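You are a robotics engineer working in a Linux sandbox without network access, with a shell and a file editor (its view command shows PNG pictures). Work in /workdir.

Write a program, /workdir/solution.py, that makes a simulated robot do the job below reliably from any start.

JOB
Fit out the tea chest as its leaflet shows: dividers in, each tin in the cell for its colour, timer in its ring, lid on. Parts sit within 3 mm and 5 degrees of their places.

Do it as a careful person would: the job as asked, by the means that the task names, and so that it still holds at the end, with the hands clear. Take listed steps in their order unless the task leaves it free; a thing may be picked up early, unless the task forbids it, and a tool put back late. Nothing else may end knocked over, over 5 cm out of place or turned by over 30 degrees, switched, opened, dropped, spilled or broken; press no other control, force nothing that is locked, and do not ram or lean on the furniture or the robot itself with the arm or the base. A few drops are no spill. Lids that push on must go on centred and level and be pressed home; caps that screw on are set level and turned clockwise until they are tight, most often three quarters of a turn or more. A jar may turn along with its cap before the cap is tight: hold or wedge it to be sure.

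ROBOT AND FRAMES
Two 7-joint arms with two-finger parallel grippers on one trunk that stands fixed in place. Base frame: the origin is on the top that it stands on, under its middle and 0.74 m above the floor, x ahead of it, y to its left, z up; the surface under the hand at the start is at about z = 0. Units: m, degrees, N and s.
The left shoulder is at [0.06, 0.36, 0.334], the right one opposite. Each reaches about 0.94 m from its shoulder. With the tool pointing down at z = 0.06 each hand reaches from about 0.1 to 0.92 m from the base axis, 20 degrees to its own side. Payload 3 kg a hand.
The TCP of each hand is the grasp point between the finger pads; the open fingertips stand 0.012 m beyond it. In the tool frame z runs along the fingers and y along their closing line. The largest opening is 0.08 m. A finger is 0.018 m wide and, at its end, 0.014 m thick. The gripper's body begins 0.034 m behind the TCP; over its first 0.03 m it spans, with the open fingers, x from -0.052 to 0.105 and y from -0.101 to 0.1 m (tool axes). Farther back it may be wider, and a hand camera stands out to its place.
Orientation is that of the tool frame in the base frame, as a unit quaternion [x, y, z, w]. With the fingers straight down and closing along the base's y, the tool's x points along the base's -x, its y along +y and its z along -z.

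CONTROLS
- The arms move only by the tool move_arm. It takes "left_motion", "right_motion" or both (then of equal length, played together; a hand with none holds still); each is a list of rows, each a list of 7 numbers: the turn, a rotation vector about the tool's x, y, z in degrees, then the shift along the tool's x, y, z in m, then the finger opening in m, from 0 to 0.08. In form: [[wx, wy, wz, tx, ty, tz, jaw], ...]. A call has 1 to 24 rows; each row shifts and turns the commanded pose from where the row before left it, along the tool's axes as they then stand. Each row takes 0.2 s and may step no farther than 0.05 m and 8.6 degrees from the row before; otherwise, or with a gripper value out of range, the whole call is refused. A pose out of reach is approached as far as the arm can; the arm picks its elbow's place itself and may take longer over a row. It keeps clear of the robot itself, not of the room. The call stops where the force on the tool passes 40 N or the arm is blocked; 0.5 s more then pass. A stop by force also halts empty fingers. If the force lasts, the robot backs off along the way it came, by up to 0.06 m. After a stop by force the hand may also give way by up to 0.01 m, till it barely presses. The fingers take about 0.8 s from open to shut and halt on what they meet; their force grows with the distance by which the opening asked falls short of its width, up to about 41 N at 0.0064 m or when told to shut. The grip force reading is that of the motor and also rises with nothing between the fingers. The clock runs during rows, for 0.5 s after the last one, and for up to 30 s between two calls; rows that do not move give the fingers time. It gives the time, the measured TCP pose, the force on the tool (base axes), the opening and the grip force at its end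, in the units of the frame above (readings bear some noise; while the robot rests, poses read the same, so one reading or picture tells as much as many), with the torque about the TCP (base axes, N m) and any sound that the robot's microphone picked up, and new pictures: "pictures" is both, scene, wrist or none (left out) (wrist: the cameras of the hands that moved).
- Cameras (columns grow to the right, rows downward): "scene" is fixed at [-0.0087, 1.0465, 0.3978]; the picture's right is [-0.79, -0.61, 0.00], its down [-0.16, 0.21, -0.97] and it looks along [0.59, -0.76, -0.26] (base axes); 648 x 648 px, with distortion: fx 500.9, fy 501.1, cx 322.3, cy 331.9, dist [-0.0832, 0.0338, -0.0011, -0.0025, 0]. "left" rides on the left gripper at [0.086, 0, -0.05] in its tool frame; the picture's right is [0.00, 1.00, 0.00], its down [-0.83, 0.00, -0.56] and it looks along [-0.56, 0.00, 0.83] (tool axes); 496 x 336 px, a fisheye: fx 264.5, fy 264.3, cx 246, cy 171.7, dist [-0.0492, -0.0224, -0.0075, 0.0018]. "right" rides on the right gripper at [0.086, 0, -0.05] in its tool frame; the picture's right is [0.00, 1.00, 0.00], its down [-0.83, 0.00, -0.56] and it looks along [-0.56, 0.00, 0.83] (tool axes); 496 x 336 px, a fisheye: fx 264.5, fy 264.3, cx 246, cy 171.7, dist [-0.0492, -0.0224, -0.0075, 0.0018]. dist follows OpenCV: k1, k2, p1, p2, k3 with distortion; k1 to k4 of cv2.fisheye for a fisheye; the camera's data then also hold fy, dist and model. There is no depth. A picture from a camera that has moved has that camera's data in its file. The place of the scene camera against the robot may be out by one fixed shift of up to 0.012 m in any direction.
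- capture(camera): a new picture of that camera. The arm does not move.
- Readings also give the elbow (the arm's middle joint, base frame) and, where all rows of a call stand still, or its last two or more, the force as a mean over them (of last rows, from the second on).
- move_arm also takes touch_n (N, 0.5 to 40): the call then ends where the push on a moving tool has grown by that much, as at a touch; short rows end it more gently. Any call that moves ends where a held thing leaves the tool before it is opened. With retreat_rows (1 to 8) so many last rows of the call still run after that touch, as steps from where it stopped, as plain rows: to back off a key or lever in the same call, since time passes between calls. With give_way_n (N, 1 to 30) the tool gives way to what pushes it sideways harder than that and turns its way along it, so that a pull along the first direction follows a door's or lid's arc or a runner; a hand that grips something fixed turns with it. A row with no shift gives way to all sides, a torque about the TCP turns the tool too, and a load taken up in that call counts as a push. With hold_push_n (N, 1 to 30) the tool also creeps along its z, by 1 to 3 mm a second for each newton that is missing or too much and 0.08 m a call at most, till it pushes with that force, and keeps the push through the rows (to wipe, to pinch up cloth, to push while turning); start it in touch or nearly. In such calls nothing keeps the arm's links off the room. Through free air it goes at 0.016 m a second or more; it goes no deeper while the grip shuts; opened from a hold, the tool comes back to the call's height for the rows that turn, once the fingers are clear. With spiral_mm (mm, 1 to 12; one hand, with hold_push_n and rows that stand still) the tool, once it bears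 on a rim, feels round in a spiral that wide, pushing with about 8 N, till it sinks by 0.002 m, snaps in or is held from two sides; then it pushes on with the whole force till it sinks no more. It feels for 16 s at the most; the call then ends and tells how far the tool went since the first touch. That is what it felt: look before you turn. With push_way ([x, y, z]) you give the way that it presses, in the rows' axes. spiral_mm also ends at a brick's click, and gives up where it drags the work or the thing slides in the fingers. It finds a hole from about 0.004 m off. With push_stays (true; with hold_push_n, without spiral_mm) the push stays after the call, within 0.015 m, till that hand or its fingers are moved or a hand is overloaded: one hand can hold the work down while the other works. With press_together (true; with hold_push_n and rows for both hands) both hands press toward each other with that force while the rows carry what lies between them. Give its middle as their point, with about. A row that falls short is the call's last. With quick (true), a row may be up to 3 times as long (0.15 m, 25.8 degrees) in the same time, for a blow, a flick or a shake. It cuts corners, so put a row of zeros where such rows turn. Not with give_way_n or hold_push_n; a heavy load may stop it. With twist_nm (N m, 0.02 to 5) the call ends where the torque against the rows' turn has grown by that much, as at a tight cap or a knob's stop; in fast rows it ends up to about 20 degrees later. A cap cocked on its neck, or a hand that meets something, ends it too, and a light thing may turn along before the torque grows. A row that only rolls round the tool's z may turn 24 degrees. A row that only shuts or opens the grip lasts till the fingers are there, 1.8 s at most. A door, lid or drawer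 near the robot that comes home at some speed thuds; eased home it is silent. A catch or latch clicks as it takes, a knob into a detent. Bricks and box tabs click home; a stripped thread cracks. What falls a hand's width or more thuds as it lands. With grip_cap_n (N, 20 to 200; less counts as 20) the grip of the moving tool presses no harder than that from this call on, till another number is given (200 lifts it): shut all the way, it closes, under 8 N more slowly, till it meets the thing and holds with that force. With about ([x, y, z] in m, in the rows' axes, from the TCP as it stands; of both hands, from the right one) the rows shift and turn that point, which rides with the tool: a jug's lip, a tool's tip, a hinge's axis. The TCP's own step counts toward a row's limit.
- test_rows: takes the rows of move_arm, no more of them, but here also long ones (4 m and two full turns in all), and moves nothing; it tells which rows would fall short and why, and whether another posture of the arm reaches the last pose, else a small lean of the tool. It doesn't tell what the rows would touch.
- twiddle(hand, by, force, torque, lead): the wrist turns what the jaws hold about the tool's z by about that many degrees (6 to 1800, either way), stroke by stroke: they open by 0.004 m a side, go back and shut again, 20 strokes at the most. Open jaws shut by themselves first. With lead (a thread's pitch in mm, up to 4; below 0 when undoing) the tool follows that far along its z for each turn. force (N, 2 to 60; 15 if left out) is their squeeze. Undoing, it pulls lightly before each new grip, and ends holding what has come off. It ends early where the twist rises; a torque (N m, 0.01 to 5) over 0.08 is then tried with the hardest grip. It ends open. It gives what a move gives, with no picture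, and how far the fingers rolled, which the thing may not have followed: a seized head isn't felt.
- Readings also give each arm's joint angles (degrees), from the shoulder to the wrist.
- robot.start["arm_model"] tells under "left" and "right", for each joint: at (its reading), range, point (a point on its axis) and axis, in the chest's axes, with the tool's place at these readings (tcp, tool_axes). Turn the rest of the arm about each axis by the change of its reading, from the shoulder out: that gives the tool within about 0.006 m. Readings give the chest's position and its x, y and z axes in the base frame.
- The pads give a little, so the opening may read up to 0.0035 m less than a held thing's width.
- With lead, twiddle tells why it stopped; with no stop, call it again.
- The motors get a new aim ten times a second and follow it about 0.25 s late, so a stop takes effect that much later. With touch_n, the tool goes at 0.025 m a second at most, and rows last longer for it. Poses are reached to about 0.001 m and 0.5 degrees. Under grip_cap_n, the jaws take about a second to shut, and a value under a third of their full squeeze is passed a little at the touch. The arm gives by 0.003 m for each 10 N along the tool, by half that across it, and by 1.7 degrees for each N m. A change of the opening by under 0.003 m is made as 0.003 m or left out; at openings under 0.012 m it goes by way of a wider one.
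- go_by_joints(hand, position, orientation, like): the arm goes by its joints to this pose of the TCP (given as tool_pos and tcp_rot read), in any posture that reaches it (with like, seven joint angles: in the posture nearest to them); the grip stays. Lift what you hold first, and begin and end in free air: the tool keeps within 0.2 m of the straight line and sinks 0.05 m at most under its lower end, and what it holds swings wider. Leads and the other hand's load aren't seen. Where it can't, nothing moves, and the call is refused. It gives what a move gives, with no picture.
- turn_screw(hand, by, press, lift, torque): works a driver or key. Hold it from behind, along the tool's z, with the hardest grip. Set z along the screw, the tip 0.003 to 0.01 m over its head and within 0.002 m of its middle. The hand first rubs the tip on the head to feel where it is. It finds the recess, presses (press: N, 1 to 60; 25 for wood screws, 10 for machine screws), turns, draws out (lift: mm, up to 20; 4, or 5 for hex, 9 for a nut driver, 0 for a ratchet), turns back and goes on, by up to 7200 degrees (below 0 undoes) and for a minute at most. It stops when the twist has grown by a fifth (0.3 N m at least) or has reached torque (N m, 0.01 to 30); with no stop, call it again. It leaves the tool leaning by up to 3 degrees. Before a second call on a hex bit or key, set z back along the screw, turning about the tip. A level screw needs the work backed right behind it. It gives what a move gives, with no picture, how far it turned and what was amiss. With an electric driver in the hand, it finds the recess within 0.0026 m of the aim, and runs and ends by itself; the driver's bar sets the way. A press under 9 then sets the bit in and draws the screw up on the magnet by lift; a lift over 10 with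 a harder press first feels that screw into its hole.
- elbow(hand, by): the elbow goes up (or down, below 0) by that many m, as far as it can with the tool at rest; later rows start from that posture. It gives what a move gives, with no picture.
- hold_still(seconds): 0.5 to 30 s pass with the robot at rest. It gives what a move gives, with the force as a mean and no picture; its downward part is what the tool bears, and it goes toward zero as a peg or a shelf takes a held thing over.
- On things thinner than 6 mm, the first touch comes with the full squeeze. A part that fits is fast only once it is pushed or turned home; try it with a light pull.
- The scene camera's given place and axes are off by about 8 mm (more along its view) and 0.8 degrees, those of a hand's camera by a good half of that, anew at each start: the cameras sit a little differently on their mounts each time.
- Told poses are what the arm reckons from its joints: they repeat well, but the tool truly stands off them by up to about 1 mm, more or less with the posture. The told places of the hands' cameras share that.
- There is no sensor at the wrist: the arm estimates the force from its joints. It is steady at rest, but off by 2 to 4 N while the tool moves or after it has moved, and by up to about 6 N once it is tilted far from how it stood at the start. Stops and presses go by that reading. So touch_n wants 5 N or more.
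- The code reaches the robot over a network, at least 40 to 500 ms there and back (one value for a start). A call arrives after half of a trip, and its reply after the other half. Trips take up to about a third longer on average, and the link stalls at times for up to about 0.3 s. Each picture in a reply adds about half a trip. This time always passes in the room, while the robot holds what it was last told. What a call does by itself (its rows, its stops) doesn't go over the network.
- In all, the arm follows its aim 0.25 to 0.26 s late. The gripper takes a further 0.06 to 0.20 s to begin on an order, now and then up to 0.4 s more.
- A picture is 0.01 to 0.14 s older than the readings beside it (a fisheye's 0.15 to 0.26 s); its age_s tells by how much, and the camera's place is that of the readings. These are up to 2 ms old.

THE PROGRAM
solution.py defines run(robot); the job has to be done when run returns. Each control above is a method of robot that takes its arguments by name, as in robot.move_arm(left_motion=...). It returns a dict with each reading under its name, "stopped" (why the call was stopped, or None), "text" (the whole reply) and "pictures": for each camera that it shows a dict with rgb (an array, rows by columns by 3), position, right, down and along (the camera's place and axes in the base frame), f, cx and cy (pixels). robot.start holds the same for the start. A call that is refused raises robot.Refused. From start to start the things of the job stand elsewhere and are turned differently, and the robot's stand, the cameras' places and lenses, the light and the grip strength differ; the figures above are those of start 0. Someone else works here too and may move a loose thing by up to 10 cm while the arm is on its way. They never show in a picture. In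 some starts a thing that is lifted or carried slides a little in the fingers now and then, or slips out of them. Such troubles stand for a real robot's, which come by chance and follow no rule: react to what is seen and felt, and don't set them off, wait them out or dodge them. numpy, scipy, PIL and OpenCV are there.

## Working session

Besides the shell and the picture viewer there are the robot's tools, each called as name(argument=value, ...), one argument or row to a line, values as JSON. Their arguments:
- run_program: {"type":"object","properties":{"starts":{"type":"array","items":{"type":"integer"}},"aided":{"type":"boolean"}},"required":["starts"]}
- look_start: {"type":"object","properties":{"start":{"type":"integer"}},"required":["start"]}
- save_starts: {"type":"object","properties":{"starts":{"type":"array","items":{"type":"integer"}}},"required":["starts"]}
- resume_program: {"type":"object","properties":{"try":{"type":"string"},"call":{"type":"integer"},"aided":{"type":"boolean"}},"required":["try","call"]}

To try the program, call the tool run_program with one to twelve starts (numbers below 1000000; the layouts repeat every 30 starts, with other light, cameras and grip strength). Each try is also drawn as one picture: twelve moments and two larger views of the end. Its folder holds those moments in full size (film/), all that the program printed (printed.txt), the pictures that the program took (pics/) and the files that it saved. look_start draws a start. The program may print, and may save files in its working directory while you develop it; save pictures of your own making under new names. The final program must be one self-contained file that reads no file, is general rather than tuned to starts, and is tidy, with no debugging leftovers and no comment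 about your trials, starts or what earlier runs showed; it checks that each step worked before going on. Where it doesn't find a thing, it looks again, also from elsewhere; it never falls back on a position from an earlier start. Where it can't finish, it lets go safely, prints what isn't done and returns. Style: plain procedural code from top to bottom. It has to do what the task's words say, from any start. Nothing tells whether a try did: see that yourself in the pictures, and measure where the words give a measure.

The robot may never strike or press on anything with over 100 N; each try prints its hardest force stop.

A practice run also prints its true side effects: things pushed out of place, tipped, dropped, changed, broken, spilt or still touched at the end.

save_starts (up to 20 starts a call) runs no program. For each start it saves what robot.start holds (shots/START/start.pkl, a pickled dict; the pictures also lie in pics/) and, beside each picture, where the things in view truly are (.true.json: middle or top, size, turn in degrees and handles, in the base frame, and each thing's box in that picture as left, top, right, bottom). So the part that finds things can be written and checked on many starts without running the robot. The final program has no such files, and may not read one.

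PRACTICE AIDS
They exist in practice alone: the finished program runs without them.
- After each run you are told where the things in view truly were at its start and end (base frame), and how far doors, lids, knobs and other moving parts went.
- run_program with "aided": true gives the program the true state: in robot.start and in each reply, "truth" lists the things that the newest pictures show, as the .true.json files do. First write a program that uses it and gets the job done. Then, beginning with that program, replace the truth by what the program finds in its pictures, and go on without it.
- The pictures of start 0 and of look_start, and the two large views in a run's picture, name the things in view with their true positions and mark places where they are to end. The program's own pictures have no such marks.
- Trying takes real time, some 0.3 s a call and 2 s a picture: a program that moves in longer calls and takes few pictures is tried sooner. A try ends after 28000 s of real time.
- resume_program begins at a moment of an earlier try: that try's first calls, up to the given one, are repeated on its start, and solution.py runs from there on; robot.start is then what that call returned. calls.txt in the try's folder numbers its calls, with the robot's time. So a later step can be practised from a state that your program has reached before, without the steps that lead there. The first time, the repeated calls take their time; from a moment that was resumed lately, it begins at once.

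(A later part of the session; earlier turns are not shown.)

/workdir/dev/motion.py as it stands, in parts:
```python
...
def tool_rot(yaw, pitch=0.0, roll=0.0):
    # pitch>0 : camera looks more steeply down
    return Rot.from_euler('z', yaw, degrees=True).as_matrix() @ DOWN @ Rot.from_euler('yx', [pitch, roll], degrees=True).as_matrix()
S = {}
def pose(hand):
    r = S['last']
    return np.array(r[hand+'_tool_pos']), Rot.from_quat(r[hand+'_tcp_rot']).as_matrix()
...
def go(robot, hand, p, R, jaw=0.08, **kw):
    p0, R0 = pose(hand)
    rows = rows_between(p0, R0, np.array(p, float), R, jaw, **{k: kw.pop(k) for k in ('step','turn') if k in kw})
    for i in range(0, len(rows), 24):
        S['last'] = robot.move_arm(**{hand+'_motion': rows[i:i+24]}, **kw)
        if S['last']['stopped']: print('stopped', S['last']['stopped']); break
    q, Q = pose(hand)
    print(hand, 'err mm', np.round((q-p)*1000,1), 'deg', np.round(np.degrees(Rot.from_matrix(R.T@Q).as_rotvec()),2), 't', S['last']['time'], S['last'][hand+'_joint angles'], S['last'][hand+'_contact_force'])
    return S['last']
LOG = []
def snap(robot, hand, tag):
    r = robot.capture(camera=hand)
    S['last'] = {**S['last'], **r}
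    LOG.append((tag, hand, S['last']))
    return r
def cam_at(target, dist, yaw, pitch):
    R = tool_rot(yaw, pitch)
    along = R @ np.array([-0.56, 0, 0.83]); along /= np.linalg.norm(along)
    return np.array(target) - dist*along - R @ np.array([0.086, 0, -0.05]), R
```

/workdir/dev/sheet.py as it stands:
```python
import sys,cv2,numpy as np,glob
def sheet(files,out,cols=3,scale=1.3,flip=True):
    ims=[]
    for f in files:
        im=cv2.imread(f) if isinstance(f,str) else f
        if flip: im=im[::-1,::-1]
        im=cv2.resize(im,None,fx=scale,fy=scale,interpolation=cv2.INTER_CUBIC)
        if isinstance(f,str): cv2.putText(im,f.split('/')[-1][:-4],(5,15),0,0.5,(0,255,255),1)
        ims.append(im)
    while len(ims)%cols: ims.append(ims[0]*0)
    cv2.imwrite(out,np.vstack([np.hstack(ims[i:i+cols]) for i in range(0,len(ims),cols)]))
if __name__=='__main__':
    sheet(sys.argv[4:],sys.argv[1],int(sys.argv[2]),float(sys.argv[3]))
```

View /workdir/v/a.png

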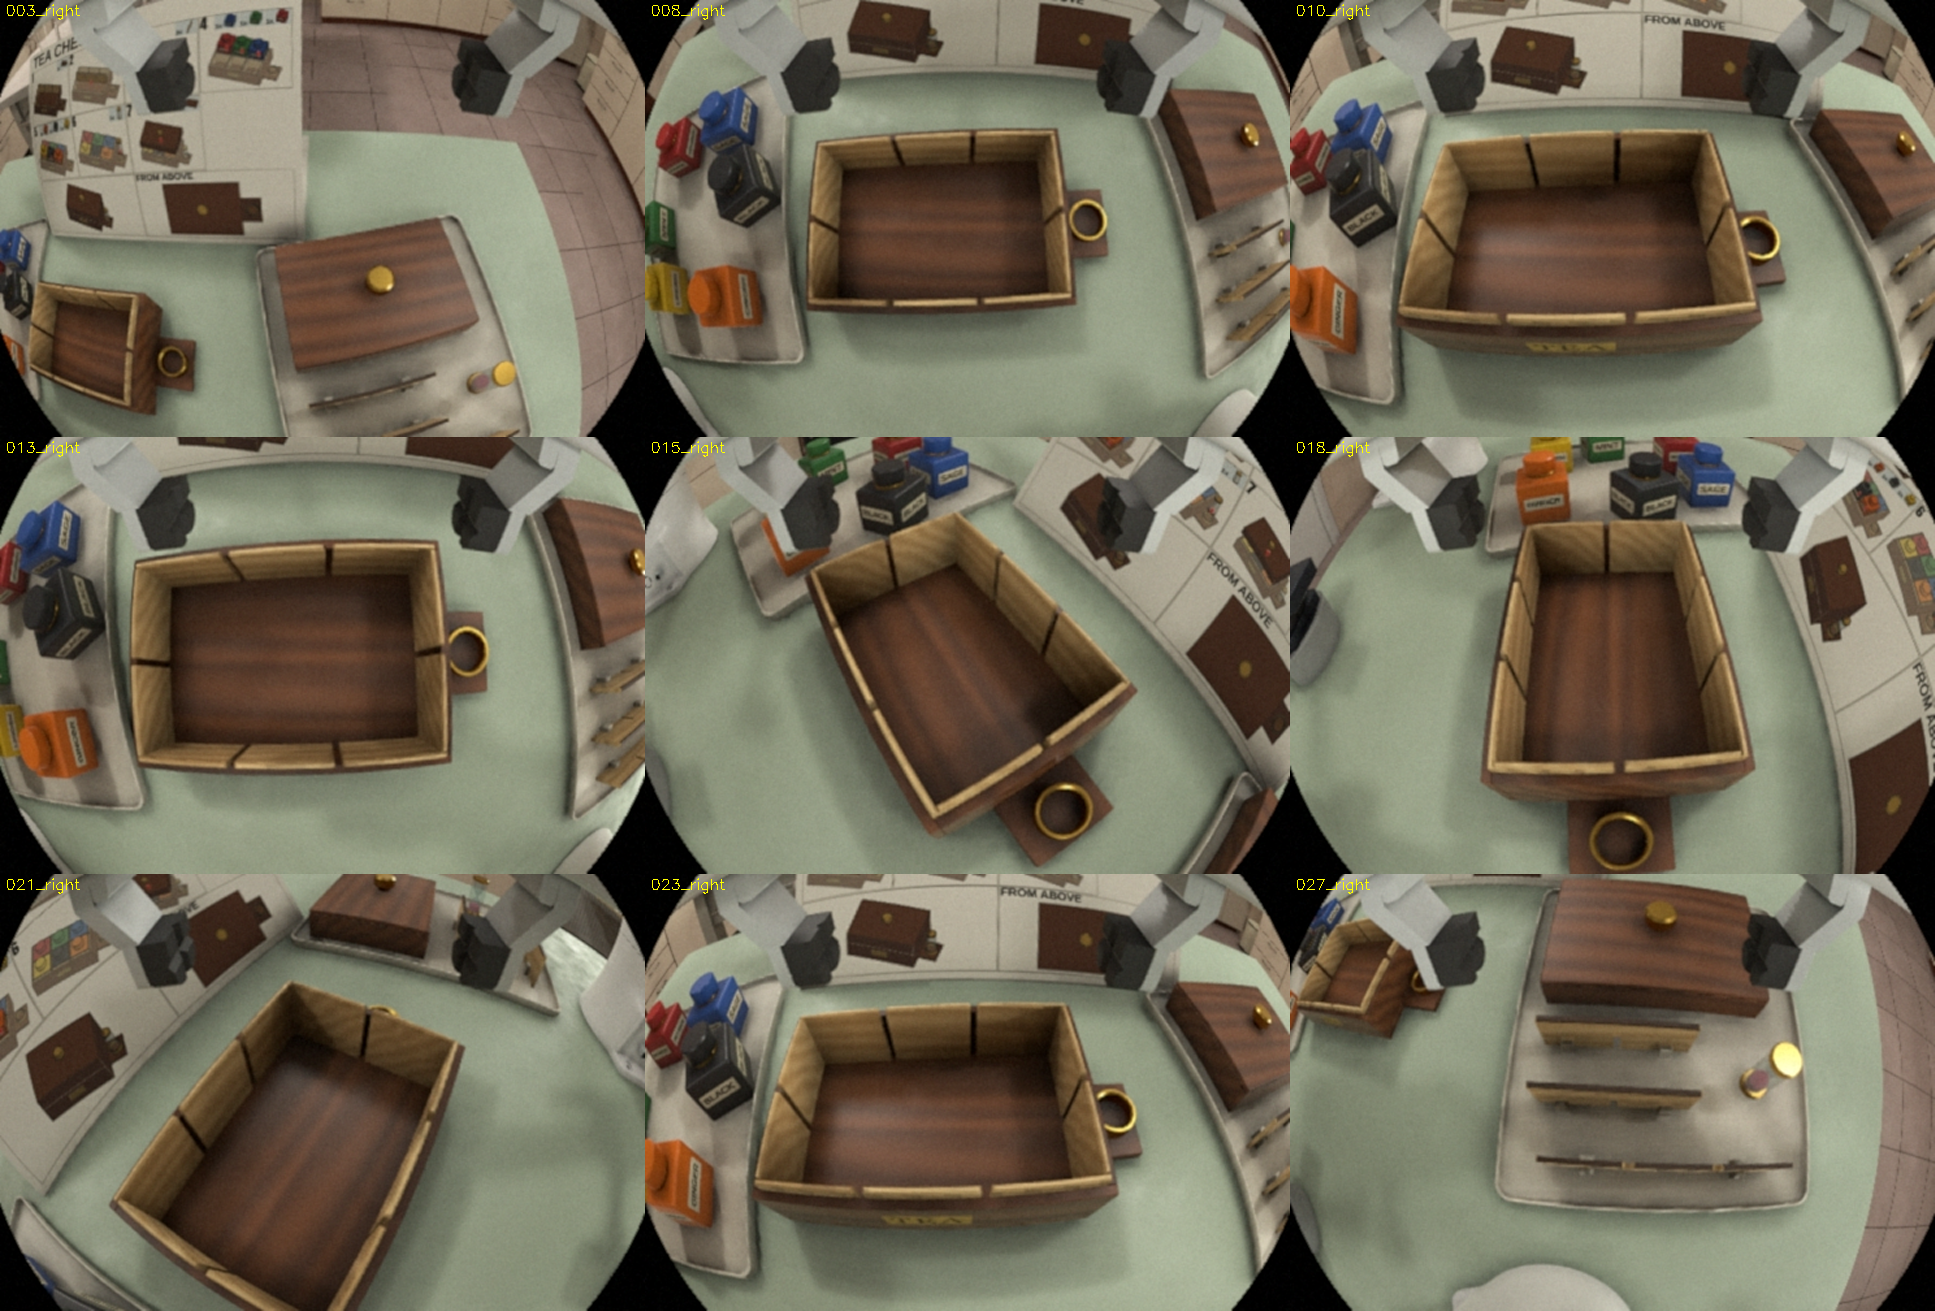

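View /workdir/v/b.png

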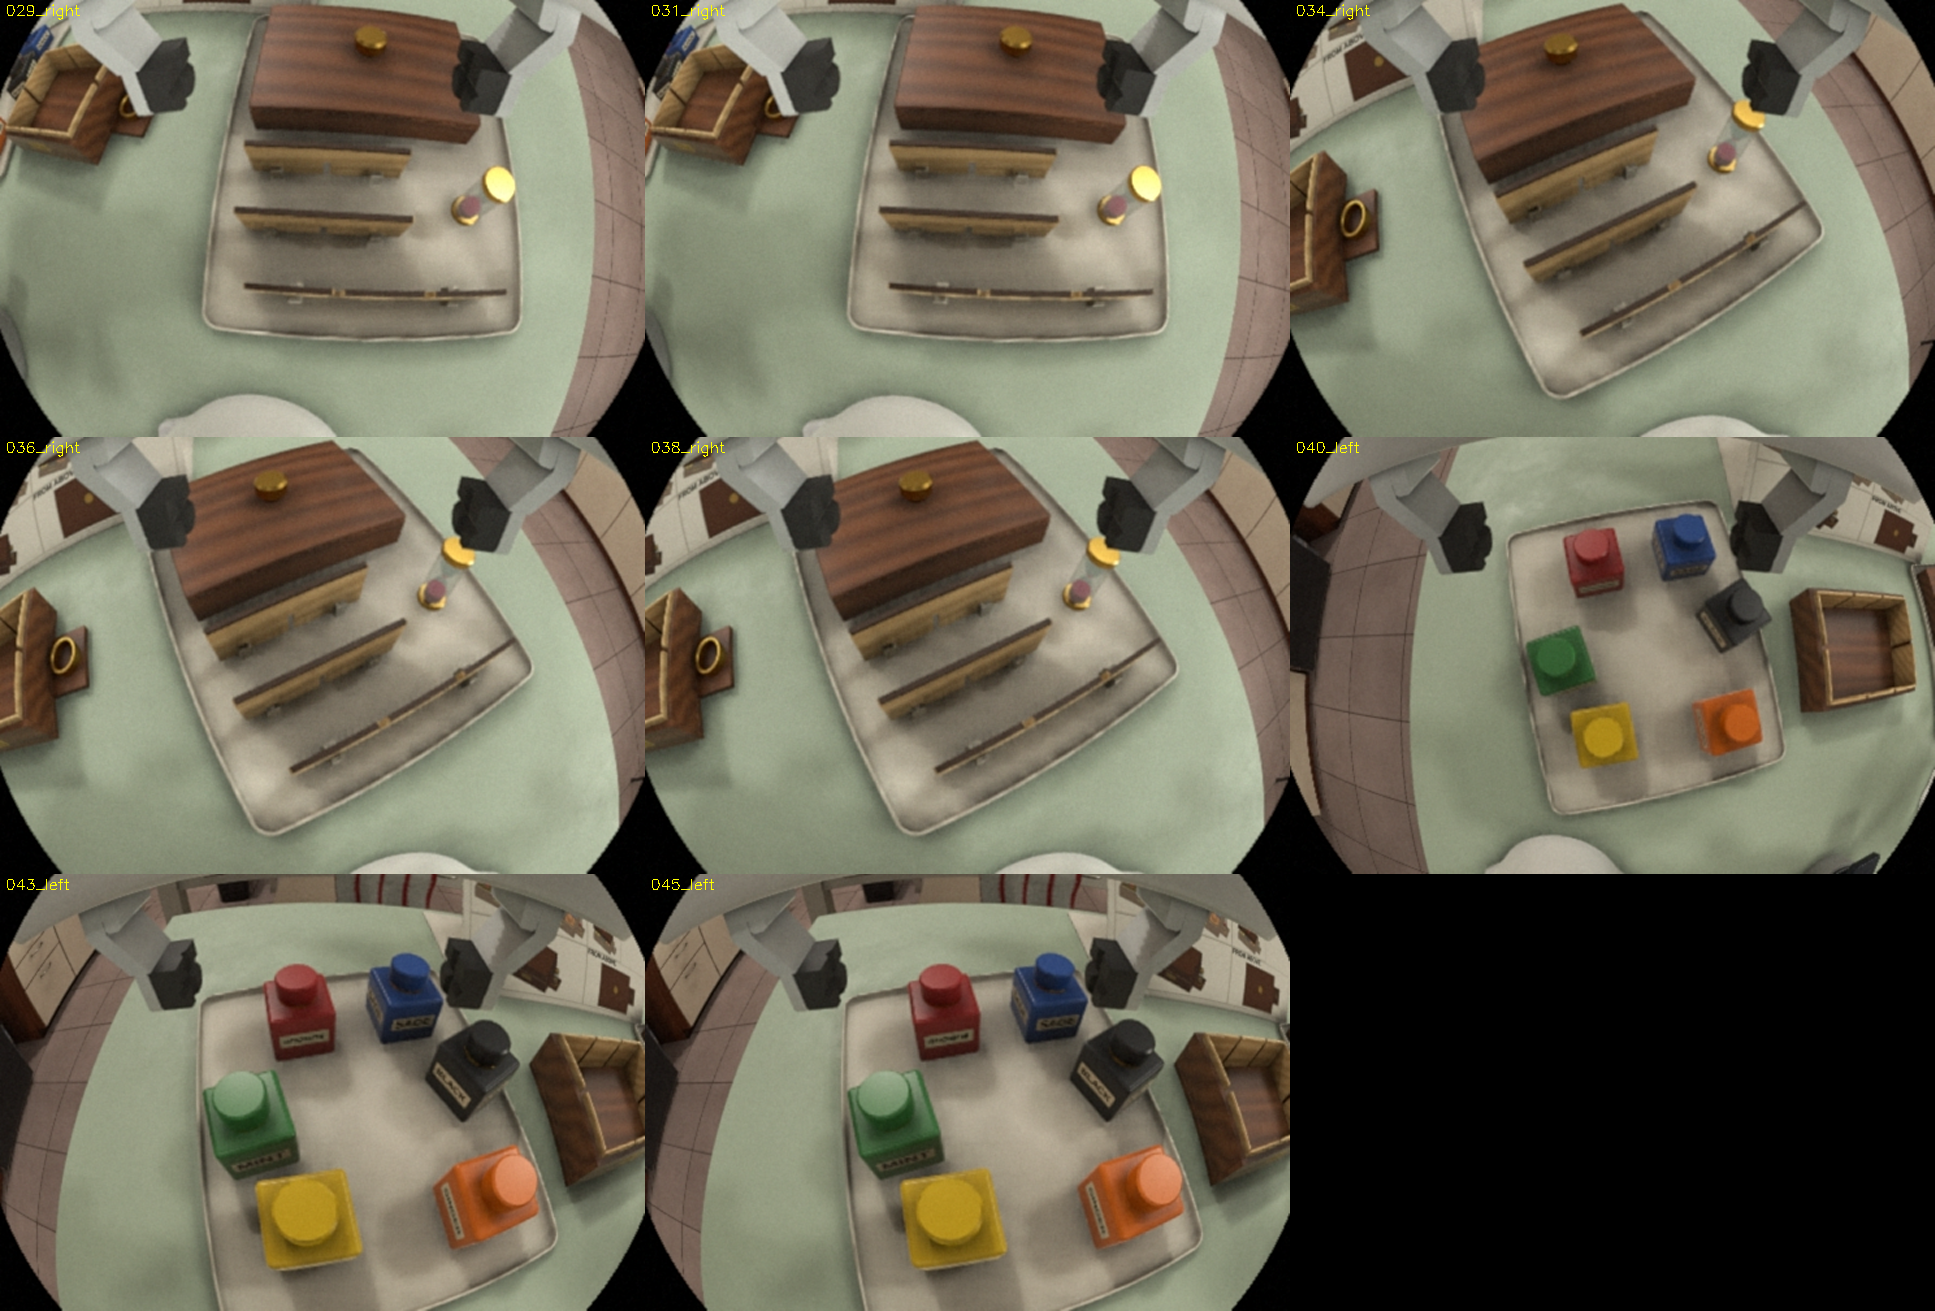

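```bash
cd /workdir && cat > dev/layouts.py <<'EOF'
import json,numpy as np
L={}
for s in range(30):
    T={}
    for c in ['scene','left','right']:
        for t in json.load(open(f'/workdir/shots/{s}/pics/000_{c}.true.json'))['things']:
            T[(t['name'],tuple(t['centre']))]=t
    d={}
    for t in T.values(): d.setdefault(t['name'],[]).append((t['centre'],t['yaw']))
    lid,ly=d['tea chest lid'][0]
    u=np.array([np.cos(np.radians(ly)),np.sin(np.radians(ly))]); n=np.array([-u[1],u[0]])
    if 'long divider' not in d:
        p=np.array(lid[:2])+0.0105*u-0.2057*n
        d['long divider']=[([p[0],p[1],0.029],ly)]
    L[s]=d
if __name__=='__main__':
  for s,d in L.items():
    lid,ly=d['tea chest lid'][0]
    u=np.array([np.cos(np.radians(ly)),np.sin(np.radians(ly))]); n=np.array([-u[1],u[0]])
    p=np.array(d['long divider'][0][0][:2])
    b=np.array([0.06,-0.36])
    f=lambda q:'(%.3f %.3f)'%((np.array(q[:2])-p)@u,(np.array(q[:2])-p)@n)
    print(s,'n %.3f t %.3f'%((p-b)@n,(p-b)@u),'lid',f(lid),'sd',[f(x[0]) for x in d.get('short divider',[])],'timer',[f(x[0]) for x in d.get('sand timer',[])],'chest',f(d['tea chest'][0][0]), 'tins r', sorted(round(float(np.hypot(v[0][0][0]-0.06,v[0][0][1]-0.36)),3) for k,v in d.items() if ' tin' in k)[:2])
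EOF
python3 dev/layouts.py
cat dev/motion.py > solution.py; cat >> solution.py <<'EOF'
def long_rows(p0, R0, poses, jaw):
    rows = []
    for p, R in poses:
        rows.append([*map(float, np.degrees(Rot.from_matrix(R0.T@R).as_rotvec())), *map(float, R0.T@(p-p0)), jaw])
        p0, R0 = p, R
    return rows
def run(robot):
    S['last'] = robot.start
    c = np.array([0.18, -0.33, 0.05]); ly = -78
    for t in robot.start['truth']:
        if t['name'] == 'long divider': c = np.array([*t['centre'][:2], 0.05]); ly = t['yaw']
    u = np.array([np.cos(np.radians(ly)), np.sin(np.radians(ly)), 0])
    p, R = pose('right')
    go(robot, 'right', [p[0], p[1], 0.34], R)
    go(robot, 'right', [0.36, -0.15, 0.25], tool_rot(ly+180, 20))
    first = True
    for s in (0, 0.05, 0.075):
        for pitch in (0, 20, 35, 50):
            g = c - s*u; R = tool_rot(ly+180, pitch)
            r = robot.test_rows(right_motion=long_rows(*pose('right'), [(g+[0,0,0.08], R), (g, R)], 0.02))
            if first: print(r.keys()); first = False
            print('R', s, pitch, r['text'])
    go(robot, 'right', [0.45, -0.55, 0.35], tool_rot(0))
    p, R = pose('left')
    go(robot, 'left', [p[0], p[1], 0.34], R)
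    go(robot, 'left', [0.33, -0.05, 0.25], tool_rot(ly+180, 20))
    for s in (0, 0.05, 0.075):
        for pitch in (0, 20, 35, 50):
            g = c - s*u; R = tool_rot(ly+180, pitch)
            r = robot.test_rows(left_motion=long_rows(*pose('left'), [(g+[0,0,0.08], R), (g, R)], 0.02))
            print('L', s, pitch, r['text'])
EOF
```

```text
0 n 0.162 t -0.017 lid (-0.011 0.206) sd ['(-0.042 0.050)', '(-0.043 0.099)'] timer ['(0.116 0.139)'] chest (-0.318 0.188) tins r [0.203, 0.228]
1 n 0.135 t 0.124 lid (-0.009 0.207) sd ['(-0.042 0.050)', '(-0.042 0.100)'] timer ['(0.078 0.073)'] chest (-0.342 0.220) tins r [0.187, 0.199]
2 n 0.158 t 0.083 lid (-0.010 0.206) sd ['(-0.043 0.050)', '(-0.042 0.100)'] timer ['(0.078 0.073)'] chest (-0.339 0.180) tins r [0.2, 0.26]
3 n 0.165 t 0.108 lid (-0.009 0.206) sd ['(-0.042 0.050)', '(-0.042 0.100)'] timer ['(0.078 0.074)'] chest (-0.371 0.174) tins r [0.156, 0.237]
4 n 0.178 t -0.014 lid (-0.010 0.206) sd ['(-0.042 0.100)'] timer ['(0.078 0.073)'] chest (-0.329 0.243) tins r [0.193, 0.215]
5 n 0.158 t 0.090 lid (-0.011 0.207) sd ['(-0.042 0.051)', '(-0.043 0.100)'] timer ['(0.077 0.074)'] chest (-0.335 0.207) tins r [0.17, 0.269]
6 n 0.164 t -0.025 lid (-0.012 0.206) sd ['(-0.042 0.050)', '(-0.043 0.100)'] timer ['(0.077 0.074)'] chest (-0.332 0.145) tins r [0.204, 0.241]
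7 n 0.157 t 0.088 lid (-0.011 0.206) sd ['(-0.042 0.050)', '(-0.042 0.100)'] timer ['(0.112 0.144)'] chest (-0.337 0.141) tins r [0.225, 0.264]
8 n 0.170 t -0.012 lid (-0.008 0.206) sd ['(-0.042 0.050)', '(-0.041 0.100)'] timer ['(0.079 0.072)'] chest (-0.319 0.217) tins r [0.176, 0.215]
9 n 0.178 t -0.108 lid (-0.010 0.206) sd ['(-0.042 0.100)'] timer ['(0.116 0.140)'] chest (-0.326 0.203) tins r [0.227, 0.239]
10 n 0.198 t -0.066 lid (-0.010 0.206) sd ['(-0.041 0.049)', '(-0.042 0.100)'] timer ['(0.079 0.072)'] chest (-0.339 0.194) tins r [0.204, 0.209]
11 n 0.191 t -0.111 lid (-0.010 0.206) sd ['(-0.042 0.099)'] timer [] chest (-0.327 0.160) tins r [0.184, 0.203]
12 n 0.181 t -0.122 lid (-0.008 0.206) sd ['(-0.041 0.051)', '(-0.041 0.101)'] timer ['(0.117 0.091)'] chest (-0.318 0.200) tins r [0.204, 0.208]
13 n 0.148 t 0.102 lid (-0.010 0.205) sd ['(-0.041 0.049)', '(-0.042 0.100)'] timer ['(0.078 0.073)'] chest (-0.346 0.155) tins r [0.178, 0.271]
14 n 0.183 t -0.021 lid (-0.012 0.206) sd ['(-0.043 0.050)', '(-0.043 0.100)'] timer ['(0.078 0.074)'] chest (-0.314 0.176) tins r [0.183, 0.215]
15 n 0.161 t 0.066 lid (-0.008 0.206) sd ['(-0.041 0.050)', '(-0.041 0.100)'] timer ['(0.078 0.072)'] chest (-0.344 0.199) tins r [0.211, 0.255]
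16 n 0.165 t -0.024 lid (-0.010 0.206) sd ['(-0.042 0.050)', '(-0.042 0.100)'] timer ['(0.078 0.072)'] chest (-0.317 0.180) tins r [0.191, 0.215]
17 n 0.182 t -0.030 lid (-0.010 0.206) sd ['(-0.044 0.050)', '(-0.043 0.100)'] timer ['(0.111 0.142)'] chest (-0.344 0.194) tins r [0.189, 0.191]
18 n 0.146 t 0.073 lid (-0.010 0.206) sd ['(-0.042 0.050)', '(-0.042 0.099)'] timer ['(0.113 0.085)'] chest (-0.308 0.198) tins r [0.206, 0.27]
19 n 0.162 t 0.028 lid (-0.012 0.206) sd ['(-0.042 0.050)', '(-0.042 0.100)'] timer ['(0.109 0.160)'] chest (-0.357 0.177) tins r [0.17, 0.215]
20 n 0.181 t -0.130 lid (-0.012 0.205) sd ['(-0.043 0.049)', '(-0.043 0.099)'] timer ['(0.077 0.074)'] chest (-0.331 0.139) tins r [0.204, 0.217]
21 n 0.156 t 0.017 lid (-0.011 0.206) sd ['(-0.043 0.050)', '(-0.043 0.100)'] timer ['(0.077 0.075)'] chest (-0.361 0.232) tins r [0.177, 0.221]
22 n 0.146 t 0.088 lid (-0.008 0.206) sd ['(-0.041 0.051)', '(-0.041 0.101)'] timer ['(0.079 0.073)'] chest (-0.324 0.222) tins r [0.207, 0.278]
23 n 0.150 t 0.064 lid (-0.009 0.205) sd ['(-0.042 0.050)', '(-0.042 0.100)'] timer ['(0.153 0.229)'] chest (-0.301 0.188) tins r [0.167, 0.265]
24 n 0.160 t 0.015 lid (-0.009 0.205) sd ['(-0.042 0.050)', '(-0.042 0.100)'] timer ['(0.116 0.150)'] chest (-0.318 0.144) tins r [0.186, 0.238]
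25 n 0.128 t -0.006 lid (-0.010 0.206) sd ['(-0.042 0.050)', '(-0.042 0.100)'] timer ['(0.078 0.073)'] chest (-0.342 0.209) tins r [0.151, 0.186]
26 n 0.151 t 0.086 lid (-0.012 0.206) sd ['(-0.042 0.049)', '(-0.042 0.099)'] timer ['(0.077 0.074)'] chest (-0.362 0.211) tins r [0.163, 0.238]
27 n 0.146 t 0.061 lid (-0.012 0.206) sd ['(-0.042 0.050)', '(-0.043 0.100)'] timer ['(0.077 0.074)'] chest (-0.304 0.208) tins r [0.206, 0.268]
28 n 0.160 t 0.015 lid (-0.009 0.205) sd ['(-0.042 0.050)', '(-0.042 0.100)'] timer ['(0.176 0.255)'] chest (-0.307 0.161) tins r [0.17, 0.238]
29 n 0.181 t -0.083 lid (-0.009 0.205) sd ['(-0.042 0.050)', '(-0.042 0.100)'] timer ['(0.078 0.072)'] chest (-0.318 0.144) tins r [0.178, 0.204]
```

run_program(
  starts=[25],
  aided=true,
)

```text
start 25: the program ran to its end; ended at 15 s after 29 calls; force stops 0; side effects: none; picture: runs/005_start25/film.png
truly, at the start (base frame, m): tea chest middle [0.317, 0.05, 0.031], turned -87.0 degrees; long divider middle [0.184, -0.328, 0.029], turned -78.0 degrees; short divider middle [0.224, -0.277, 0.029], turned 12.0 degrees; short divider middle [0.273, -0.266, 0.029], turned 12.0 degrees; red tea tin middle [0.428, 0.49, 0.041], turned 141.0 degrees; green tea tin middle [0.299, 0.495, 0.041], turned -118.0 degrees; blue tea tin middle [0.429, 0.363, 0.041], turned -80.0 degrees; yellow tea tin middle [0.208, 0.391, 0.041], turned -58.0 degrees; black tea tin middle [0.336, 0.347, 0.041], turned -80.0 degrees; orange tea tin middle [0.244, 0.331, 0.041], turned -80.0 degrees; sand timer middle [0.272, -0.389, 0.039], turned -78.0 degrees; tea chest lid middle [0.383, -0.275, 0.034], turned -78.0 degrees; tea chest leaflet middle [0.548, 0.014, 0.133], turned -90.0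 degrees; filter hopper middle [0.88, 0.04, 0.313], turned 40.0 degrees; water filter jug middle [0.896, 0.054, 0.225], turned 40.0 degrees; parts tray middle [0.33, 0.408, 0.007], turned -80.0 degrees
truly, at the end (base frame, m): tea chest middle [0.317, 0.05, 0.031], turned -87.0 degrees; long divider middle [0.184, -0.328, 0.029], turned -78.0 degrees; short divider middle [0.224, -0.277, 0.029], turned 12.0 degrees; short divider middle [0.273, -0.266, 0.029], turned 12.0 degrees; red tea tin middle [0.428, 0.49, 0.041], turned 141.0 degrees; green tea tin middle [0.299, 0.495, 0.041], turned -118.0 degrees; blue tea tin middle [0.429, 0.363, 0.041], turned -80.0 degrees; yellow tea tin middle [0.208, 0.391, 0.041], turned -58.0 degrees; black tea tin middle [0.336, 0.347, 0.041], turned -80.0 degrees; orange tea tin middle [0.244, 0.331, 0.041], turned -80.0 degrees; sand timer middle [0.272, -0.389, 0.039], turned -78.0 degrees; tea chest lid middle [0.383, -0.275, 0.034], turned -78.0 degrees; tea chest leaflet middle [0.548, 0.014, 0.133], turned -90.0 degrees; parts tray middle [0.309, -0.302, 0.01], turned -78.0 degrees
.5, 0.1, 61.0, -9.5] [-0.5, -0.4, -1.0]
left err mm [-0.3 -0.2 -0.5] deg [ 0.14 -0.34 -0.42] t 13.2 [-11.9, -22.7, 69.3, 144.9, 52.9, 34.9, 119.5] [-0.3, 0.0, 0.2]
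L 0 0 left hand would fall short: row 1, 2 (row 1: the arm would meet the robot's body; short by 0.246 m and 14.0 degrees; no clear posture reaches the last pose from here)
L 0 20 left hand would fall short: row 1, 2 (row 1: the arm would meet the robot's body; short by 0.202 m and 0.0 degrees; no clear posture reaches the last pose from here)
L 0 35 left hand would fall short: row 1, 2 (row 1: the arm would meet the other arm; short by 0.132 m and 6.0 degrees; no clear posture reaches the last pose from here)
L 0 50 left hand would fall short: row 1, 2 (row 1: the arm would meet the other arm; short by 0.115 m and 11.0 degrees; no clear posture reaches the last pose from here)
L 0.05 0 left hand would fall short: row 1, 2 (row 1: the arm would meet the robot's body; short by 0.214 m and 14.0 degrees; no clear posture reaches the last pose from here)
L 0.05 20 left hand would fall short: row 1, 2 (row 1: the arm would meet the robot's body; short by 0.164 m and 0.0 degrees; no clear posture reaches the last pose from here)
L 0.05 35 left hand would fall short: row 1, 2 (row 1: the arm would meet the other arm; short by 0.094 m and 4.0 degrees; no clear posture reaches the last pose from here)
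L 0.05 50 left hand would fall short: row 1, 2 (row 1: the arm would meet the robot's body; short by 0.063 m and 6.0 degrees; no clear posture reaches the last pose from here)
L 0.075 0 left hand would fall short: row 1, 2 (row 1: the arm would meet the robot's body; short by 0.198 m and 14.0 degrees; no clear posture reaches the last pose from here)
L 0.075 20 left hand would fall short: row 1, 2 (row 1: the arm would meet the robot's body; short by 0.146 m and 0.0 degrees; no clear posture reaches the last pose from here; it does with the tool turned by [-25.0, 15.0, -7.0] degrees about the base axes)
L 0.075 35 left hand would fall short: row 1, 2 (row 1: the arm would meet the other arm; short by 0.075 m and 4.0 degrees; no clear posture reaches the last pose from here; it does with the tool turned by [-24.0, 13.0, -12.0] degrees about the base axes)
L 0.075 50 left hand would fall short: row 1, 2 (row 1: the arm would meet the robot's body; short by 0.048 m and 5.0 degrees; no clear posture reaches the last pose from here; it does with the tool turned by [-2.0, 9.0, -12.0] degrees about the base axes)
```

```bash
cd /workdir && cat runs/*_start25/printed.txt | cut -c1-420
```

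```text
right err mm [-0.2  0.2  0.1] deg [0. 0. 0.] t 0.8 [30.4, 10.3, 5.1, 104.0, -1.0, 65.7, 35.9] [0.6, 0.8, 0.0]
right err mm [ 0.  -0.3 -0.4] deg [-0.05 -0.04 -0.45] t 4.0 [34.4, -19.5, 7.8, 151.3, -17.1, 59.3, -50.7] [-0.4, 1.0, 0.7]
dict_keys(['stopped', 'text', 'right hand would fall short', 'truth', 'pictures'])
R 0 0 right hand would fall short: row 1, 2 (row 1: the arm would meet the robot's body; short by 0.14 m and 10.0 degrees; no clear posture reaches the last pose from here)
R 0 20 right hand would fall short: row 1, 2 (row 1: joint 2, 4 at its end (1 is at the shoulder); short by 0.117 m and 0.0 degrees; no clear posture reaches the last pose from here)
R 0 35 right hand would fall short: row 1, 2 (row 1: the arm would meet the robot's body; short by 0.101 m and 5.0 degrees; no clear posture reaches the last pose from here)
R 0 50 right hand would fall short: row 1, 2 (row 1: the arm would meet the robot's body; short by 0.071 m and 8.0 degrees; no clear posture reaches the last pose from here)
R 0.05 0 right hand would fall short: row 1, 2 (row 1: the arm would meet the robot's body; short by 0.119 m and 10.0 degrees; no clear posture reaches the last pose from here)
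R 0.05 20 right hand would fall short: row 1, 2 (row 1: the arm would meet the robot's body; short by 0.095 m and 0.0 degrees; no clear posture reaches the last pose from here)
R 0.05 35 right hand would fall short: row 1, 2 (row 1: the arm would meet the robot's body; short by 0.065 m and 4.0 degrees; no clear posture reaches the last pose from here)
R 0.05 50 right hand would fall short: row 1, 2 (row 1: the arm would meet the robot's body; short by 0.024 m and 3.0 degrees; no clear posture reaches the last pose from here)
R 0.075 0 right hand would fall short: row 1, 2 (row 1: joint 2, 4 at its end (1 is at the shoulder); short by 0.1 m and 8.0 degrees; no clear posture reaches the last pose from here)
R 0.075 20 right hand would fall short: row 1, 2 (row 1: the arm would meet the robot's body; short by 0.082 m and 0.0 degrees; no clear posture reaches the last pose from here; it does with the tool turned by [-25.0, 15.0, -7.0] degrees about the base axes)
R 0.075 35 right hand would fall short: row 1, 2 (row 1: joint 2, 4 at its end (1 is at the shoulder); short by 0.026 m and 1.0 degrees; no clear posture reaches the last pose from here; it does with the tool turned by [-2.0, 12.0, -9.0] degrees about the base axes)
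R 0.075 50 right hand would fall short: row 1, 2 (row 1: the arm would meet the robot's body; short by 0.008 m and 1.0 degrees; no clear posture reaches the last pose from here; it does with the tool turned by [-12.0, 5.0, -8.0] degrees about the base axes)
right err mm [-2.6 -1.3  1.1] deg [-0.23 -0.46  0.34] t 9.0 [-3.5, -22.6, -21.1, 137.9, -8.6, 63.3, -18.9] [0.0, 0.1, -0.3]
left err mm [0.  0.  0.1] deg [0. 0. 0.] t 9.9 [-9.6, -15.6, 0.2, 134.5, 0.1, 61.0, -9.5] [-0.5, -0.4, -1.0]
left err mm [-0.3 -0.2 -0.5] deg [ 0.14 -0.34 -0.42] t 13.2 [-11.9, -22.7, 69.3, 144.9, 52.9, 34.9, 119.5] [-0.3, 0.0, 0.2]
L 0 0 left hand would fall short: row 1, 2 (row 1: the arm would meet the robot's body; short by 0.246 m and 14.0 degrees; no clear posture reaches the last pose from here)
L 0 20 left hand would fall short: row 1, 2 (row 1: the arm would meet the robot's body; short by 0.202 m and 0.0 degrees; no clear posture reaches the last pose from here)
L 0 35 left hand would fall short: row 1, 2 (row 1: the arm would meet the other arm; short by 0.132 m and 6.0 degrees; no clear posture reaches the last pose from here)
L 0 50 left hand would fall short: row 1, 2 (row 1: the arm would meet the other arm; short by 0.115 m and 11.0 degrees; no clear posture reaches the last pose from here)
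L 0.05 0 left hand would fall short: row 1, 2 (row 1: the arm would meet the robot's body; short by 0.214 m and 14.0 degrees; no clear posture reaches the last pose from here)
L 0.05 20 left hand would fall short: row 1, 2 (row 1: the arm would meet the robot's body; short by 0.164 m and 0.0 degrees; no clear posture reaches the last pose from here)
L 0.05 35 left hand would fall short: row 1, 2 (row 1: the arm would meet the other arm; short by 0.094 m and 4.0 degrees; no clear posture reaches the last pose from here)
L 0.05 50 left hand would fall short: row 1, 2 (row 1: the arm would meet the robot's body; short by 0.063 m and 6.0 degrees; no clear posture reaches the last pose from here)
L 0.075 0 left hand would fall short: row 1, 2 (row 1: the arm would meet the robot's body; short by 0.198 m and 14.0 degrees; no clear posture reaches the last pose from here)
L 0.075 20 left hand would fall short: row 1, 2 (row 1: the arm would meet the robot's body; short by 0.146 m and 0.0 degrees; no clear posture reaches the last pose from here; it does with the tool turned by [-25.0, 15.0, -7.0] degrees about the base axes)
L 0.075 35 left hand would fall short: row 1, 2 (row 1: the arm would meet the other arm; short by 0.075 m and 4.0 degrees; no clear posture reaches the last pose from here; it does with the tool turned by [-24.0, 13.0, -12.0] degrees about the base axes)
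L 0.075 50 left hand would fall short: row 1, 2 (row 1: the arm would meet the robot's body; short by 0.048 m and 5.0 degrees; no clear posture reaches the last pose from here; it does with the tool turned by [-2.0, 9.0, -12.0] degrees about the base axes)
```

```bash
cd /workdir && cat dev/motion.py | sed 's/    for i in range(0, len(rows), 24):/    rows += [[0,0,0,0,0,0,jaw]]*2\n    for i in range(0, len(rows), 24):/' > /tmp/m.py && cp /tmp/m.py dev/motion.py && cat dev/motion.py > solution.py; cat >> solution.py <<'EOF'
def run(robot):
    S['last'] = robot.start
    T = {}
    for t in robot.start['truth']: T.setdefault(t['name'], []).append(t)
    c = np.array(T['tea chest'][0]['centre'])
    p, R = pose('right')
    go(robot, 'right', [p[0], p[1], 0.35], R)
    go(robot, 'right', [0.38, -0.1, 0.32], tool_rot(0))
    p, R = pose('left')
    go(robot, 'left', [p[0], p[1], 0.34], R)
    go(robot, 'left', [0.40, 0.42, 0.30], tool_rot(0))
    cx, cy = c[0], c[1]
    def views(hand, tag, vs):
        for tgt, yaw, pitch, d in vs:
            p, R = cam_at(tgt, d, yaw, pitch)
            p0, R0 = pose(hand)
            z = max(p0[2], p[2], 0.13)
            go(robot, hand, [p0[0], p0[1], z], R0)
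            go(robot, hand, [p[0], p[1], z], R)
            go(robot, hand, p, R)
            snap(robot, hand, tag)
    m = [cx, cy+0.02, 0.05]
    views('right', 'chest', [(m,0,30,0.2),(m,0,5,0.19),(m,45,15,0.2),(m,90,30,0.22),(m,90,5,0.21),(m,135,15,0.2),(m,-50,15,0.2),
       ([cx,cy-0.085,0.05],90,-15,0.14),([cx,cy-0.09,0.05],90,30,0.125),([cx,cy-0.07,0.05],50,-15,0.15),([cx-0.05,cy-0.05,0.055],0,-15,0.13),([cx-0.03,cy-0.01,0.06],0,30,0.12),([cx+0.05,cy,0.06],0,0,0.115)])
    tm = np.array(T['sand timer'][0]['centre']); ld = np.array(T['tea chest lid'][0]['centre'])
    go(robot, 'right', [0.36, -0.15, 0.2], tool_rot(0))
    views('right', 'parts', [([ld[0],ld[1],0.04],12,25,0.22),([ld[0],ld[1],0.04],12,0,0.18),([ld[0],ld[1],0.05],100,-10,0.17),([ld[0],ld[1],0.05],-60,-10,0.17),
        ([tm[0],tm[1],0.05],-50,25,0.15),([tm[0],tm[1],0.05],-110,0,0.14),([0.27,-0.25,0.04],-140,0,0.2),([0.27,-0.25,0.04],-100,20,0.2)])
    go(robot, 'right', [0.36, -0.15, 0.2], tool_rot(0))
    b = np.array(T['blue tea tin'][0]['centre']); b[2] = 0.055
    views('left', 'tins', [(b,0,30,0.15),(b,0,0,0.14),(b,45,-15,0.14),(b,90,-25,0.14),(b,-45,-10,0.14)])
    go(robot, 'left', [0.40, 0.35, 0.25], tool_rot(0))
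    go(robot, 'right', [0.33, -0.05, 0.25], tool_rot(0))
    go(robot, 'left', *cam_at([0.31,-0.05,0.28], 0.24, -90, -45))
    snap(robot, 'left', 'hand')
    go(robot, 'right', [0.33, -0.05, 0.25], tool_rot(90))
    snap(robot, 'left', 'hand')
    go(robot, 'right', [0.33, -0.05, 0.25], tool_rot(90), 0.0)
    go(robot, 'right', [0.33, -0.05, 0.25], tool_rot(90), 0.0)
    snap(robot, 'left', 'hand'); snap(robot, 'right', 'hand')
    pickle.dump(LOG, open('log.pkl', 'wb'))
EOF
```

```text
(no output)
```

run_program(
  starts=[6],
  aided=true,
)

```text
start 6: the program ran to its end; ended at 138 s after 120 calls; force stops 0; side effects: none; picture: runs/006_start6/film.png
truly, at the start (base frame, m): tea chest middle [0.295, 0.05, 0.031], turned -90.0 degrees; long divider middle [0.216, -0.304, 0.029], turned -79.0 degrees; short divider middle [0.257, -0.253, 0.029], turned 11.0 degrees; short divider middle [0.306, -0.243, 0.029], turned 11.0 degrees; red tea tin middle [0.434, 0.49, 0.045], turned -137.0 degrees; green tea tin middle [0.356, 0.407, 0.041], turned -75.0 degrees; blue tea tin middle [0.472, 0.339, 0.041], turned -75.0 degrees; yellow tea tin middle [0.259, 0.406, 0.041], turned 84.0 degrees; black tea tin middle [0.406, 0.301, 0.041], turned 57.0 degrees; orange tea tin middle [0.291, 0.29, 0.041], turned -75.0 degrees; sand timer middle [0.303, -0.366, 0.039], turned -79.0 degrees; tea chest lid middle [0.416, -0.253, 0.034], turned -79.0 degrees; tea chest leaflet middle [0.584, 0.034, 0.133], turned -90.0 degrees; parts tray middle [0.369, 0.375, 0.007], turned -75.0 degrees; filter jug lid middle [0.93, 0.04, 0.393], turned 40.0 degrees; filter hopper middle [0.93, 0.04, 0.313], turned 40.0 degrees
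truly, at the end (base frame, m): tea chest middle [0.295, 0.05, 0.031], turned -90.0 degrees; long divider middle [0.216, -0.304, 0.029], turned -79.0 degrees; short divider middle [0.257, -0.253, 0.029], turned 11.0 degrees; short divider middle [0.306, -0.243, 0.029], turned 11.0 degrees; red tea tin middle [0.434, 0.49, 0.045], turned -137.0 degrees; green tea tin middle [0.356, 0.407, 0.041], turned -75.0 degrees; sand timer middle [0.303, -0.366, 0.039], turned -79.0 degrees; tea chest lid middle [0.416, -0.253, 0.034], turned -79.0 degrees; parts tray middle [0.341, -0.278, 0.01], turned -79.0 degrees; tea chest leaflet middle [0.584, 0.034, 0.133], turned -90.0 degrees
7.8, -9.7] [-1.1, 2.7, 0.7]
left err mm [-1.1  0.6 -0.1] deg [ 0.06 -0.09 -0.22] t 99.4 [-4.9, 3.8, 7.2, 116.3, 0.7, 89.7, 2.3] [-1.4, 2.0, -0.5]
left err mm [-0.1  0.   0.4] deg [-0.08 -0.2  -0.14] t 101.5 [-4.2, 19.9, 6.5, 124.1, -1.1, 66.0, 3.4] [-1.6, 3.1, -1.3]
left err mm [ 0.1 -0.2  0.7] deg [ 0.14  0.   -0.08] t 103.0 [-4.2, 18.6, 6.6, 123.9, -0.9, 67.4, 3.3] [-1.2, 3.3, -2.0]
left err mm [-0.1  0.4 -0.3] deg [0.11 0.11 0.46] t 104.9 [-4.3, 1.7, 7.0, 152.7, -0.3, 25.7, 2.7] [-0.5, 1.1, 0.4]
left err mm [ 0.4 -0.2  0.2] deg [ 0.11  0.11 -0.11] t 106.2 [-4.2, 3.2, 6.9, 152.6, -0.8, 24.3, 3.5] [-0.4, 0.8, 1.8]
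left err mm [-0.3  0.1 -0.1] deg [0. 0. 0.] t 107.8 [-4.2, 1.8, 7.0, 152.6, -0.3, 25.8, 3.2] [-1.2, 0.0, -0.3]
left err mm [ 0.1  0.4 -0.1] deg [ 0.   -0.04 -0.06] t 110.1 [-4.8, -0.9, 6.2, 158.3, -42.0, 16.1, 86.4] [-2.6, 1.6, 0.3]
left err mm [-0.4 -0.2  0.5] deg [ 0.   -0.04 -0.06] t 111.4 [-5.1, 0.9, 5.9, 157.8, -45.6, 15.2, 89.5] [-3.8, 2.9, -0.1]
left err mm [ 0.4 -0.5 -0.5] deg [0. 0. 0.] t 113.0 [-4.8, -0.8, 6.3, 158.2, -42.1, 16.1, 86.6] [-4.2, 3.2, -1.0]
left err mm [-0.1  0.4  0.3] deg [-0.01 -0.4   0.33] t 117.7 [-78.7, -38.9, 100.3, 149.3, 25.5, 35.8, 88.2] [-4.1, 0.7, -0.2]
left err mm [ 0.1 -0.5  0.8] deg [-0.1   0.25 -0.06] t 119.0 [-81.4, -38.6, 103.4, 149.2, 26.8, 34.2, 88.2] [-2.2, 0.4, 0.7]
left err mm [ 0.   0.1 -1.4] deg [-0.02  0.18 -0.08] t 120.5 [-79.2, -38.4, 100.6, 149.3, 26.0, 35.6, 88.2] [-3.9, 2.2, -1.1]
left err mm [0.2 0.4 0.8] deg [ 0.07 -0.33  0.09] t 125.0 [-56.7, -1.3, 61.4, 157.9, 28.1, 16.7, -66.9] [-2.9, 2.6, -0.5]
left err mm [-0.2 -0.1 -0.1] deg [-0.37  0.35  0.24] t 126.3 [-57.4, 2.2, 60.7, 158.5, 18.6, 13.6, -59.9] [-1.5, 2.4, 0.8]
left err mm [ 0.5 -0.9  0.3] deg [ 0.11 -0.11 -0.34] t 128.9 [-46.9, -45.5, 50.7, 159.4, 39.7, 60.2, -28.5] [-1.9, 1.6, 0.0]
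right err mm [ -10.5 -101.9  -72.3] deg [-1.08  1.8  59.74] t 129.8 [-68.7, 98.4, 99.0, 160.0, -83.5, 99.2, -209.0] [-1.5, 0.3, -0.5]
left err mm [0.2 1.3 0.9] deg [-0.09 -0.26 -0.22] t 133.4 [2.3, -52.7, 27.7, 163.4, 72.7, 67.1, -99.2] [-0.6, 3.2, -1.2]
right err mm [ -11.6 -101.3  -72.6] deg [ -2.63   0.66 149.73] t 134.8 [-68.6, 98.4, 99.0, 160.1, -83.5, 99.1, -208.8] [-1.4, 0.2, -1.8]
right err mm [-11.8 -99.9 -71.9] deg [ -2.3    0.33 149.32] t 136.4 [-68.0, 98.8, 99.2, 160.0, -83.7, 99.8, -208.8] [-0.2, 0.4, -0.4]
right err mm [-12.7 -98.6 -71. ] deg [ -1.97   0.66 148.91] t 137.3 [-67.3, 98.6, 99.4, 159.7, -83.3, 100.0, -208.7] [-1.0, 1.6, -0.9]
```

```bash
cd /workdir && grep -i stop runs/*_start6/printed.txt; F=$(ls runs/*_start6/pics/*.png | grep -v 000_); echo $F | wc -w; python3 dev/sheet.py v/a.png 2 2 $(echo "$F" | sed -n '8,13p'); python3 dev/sheet.py v/b.png 3 1.3 $(echo "$F" | sed -n '14,21p');  python3 dev/sheet.py v/c.png 3 1.3 $(echo "$F" | sed -n '22,30p')
```

```text
30
```

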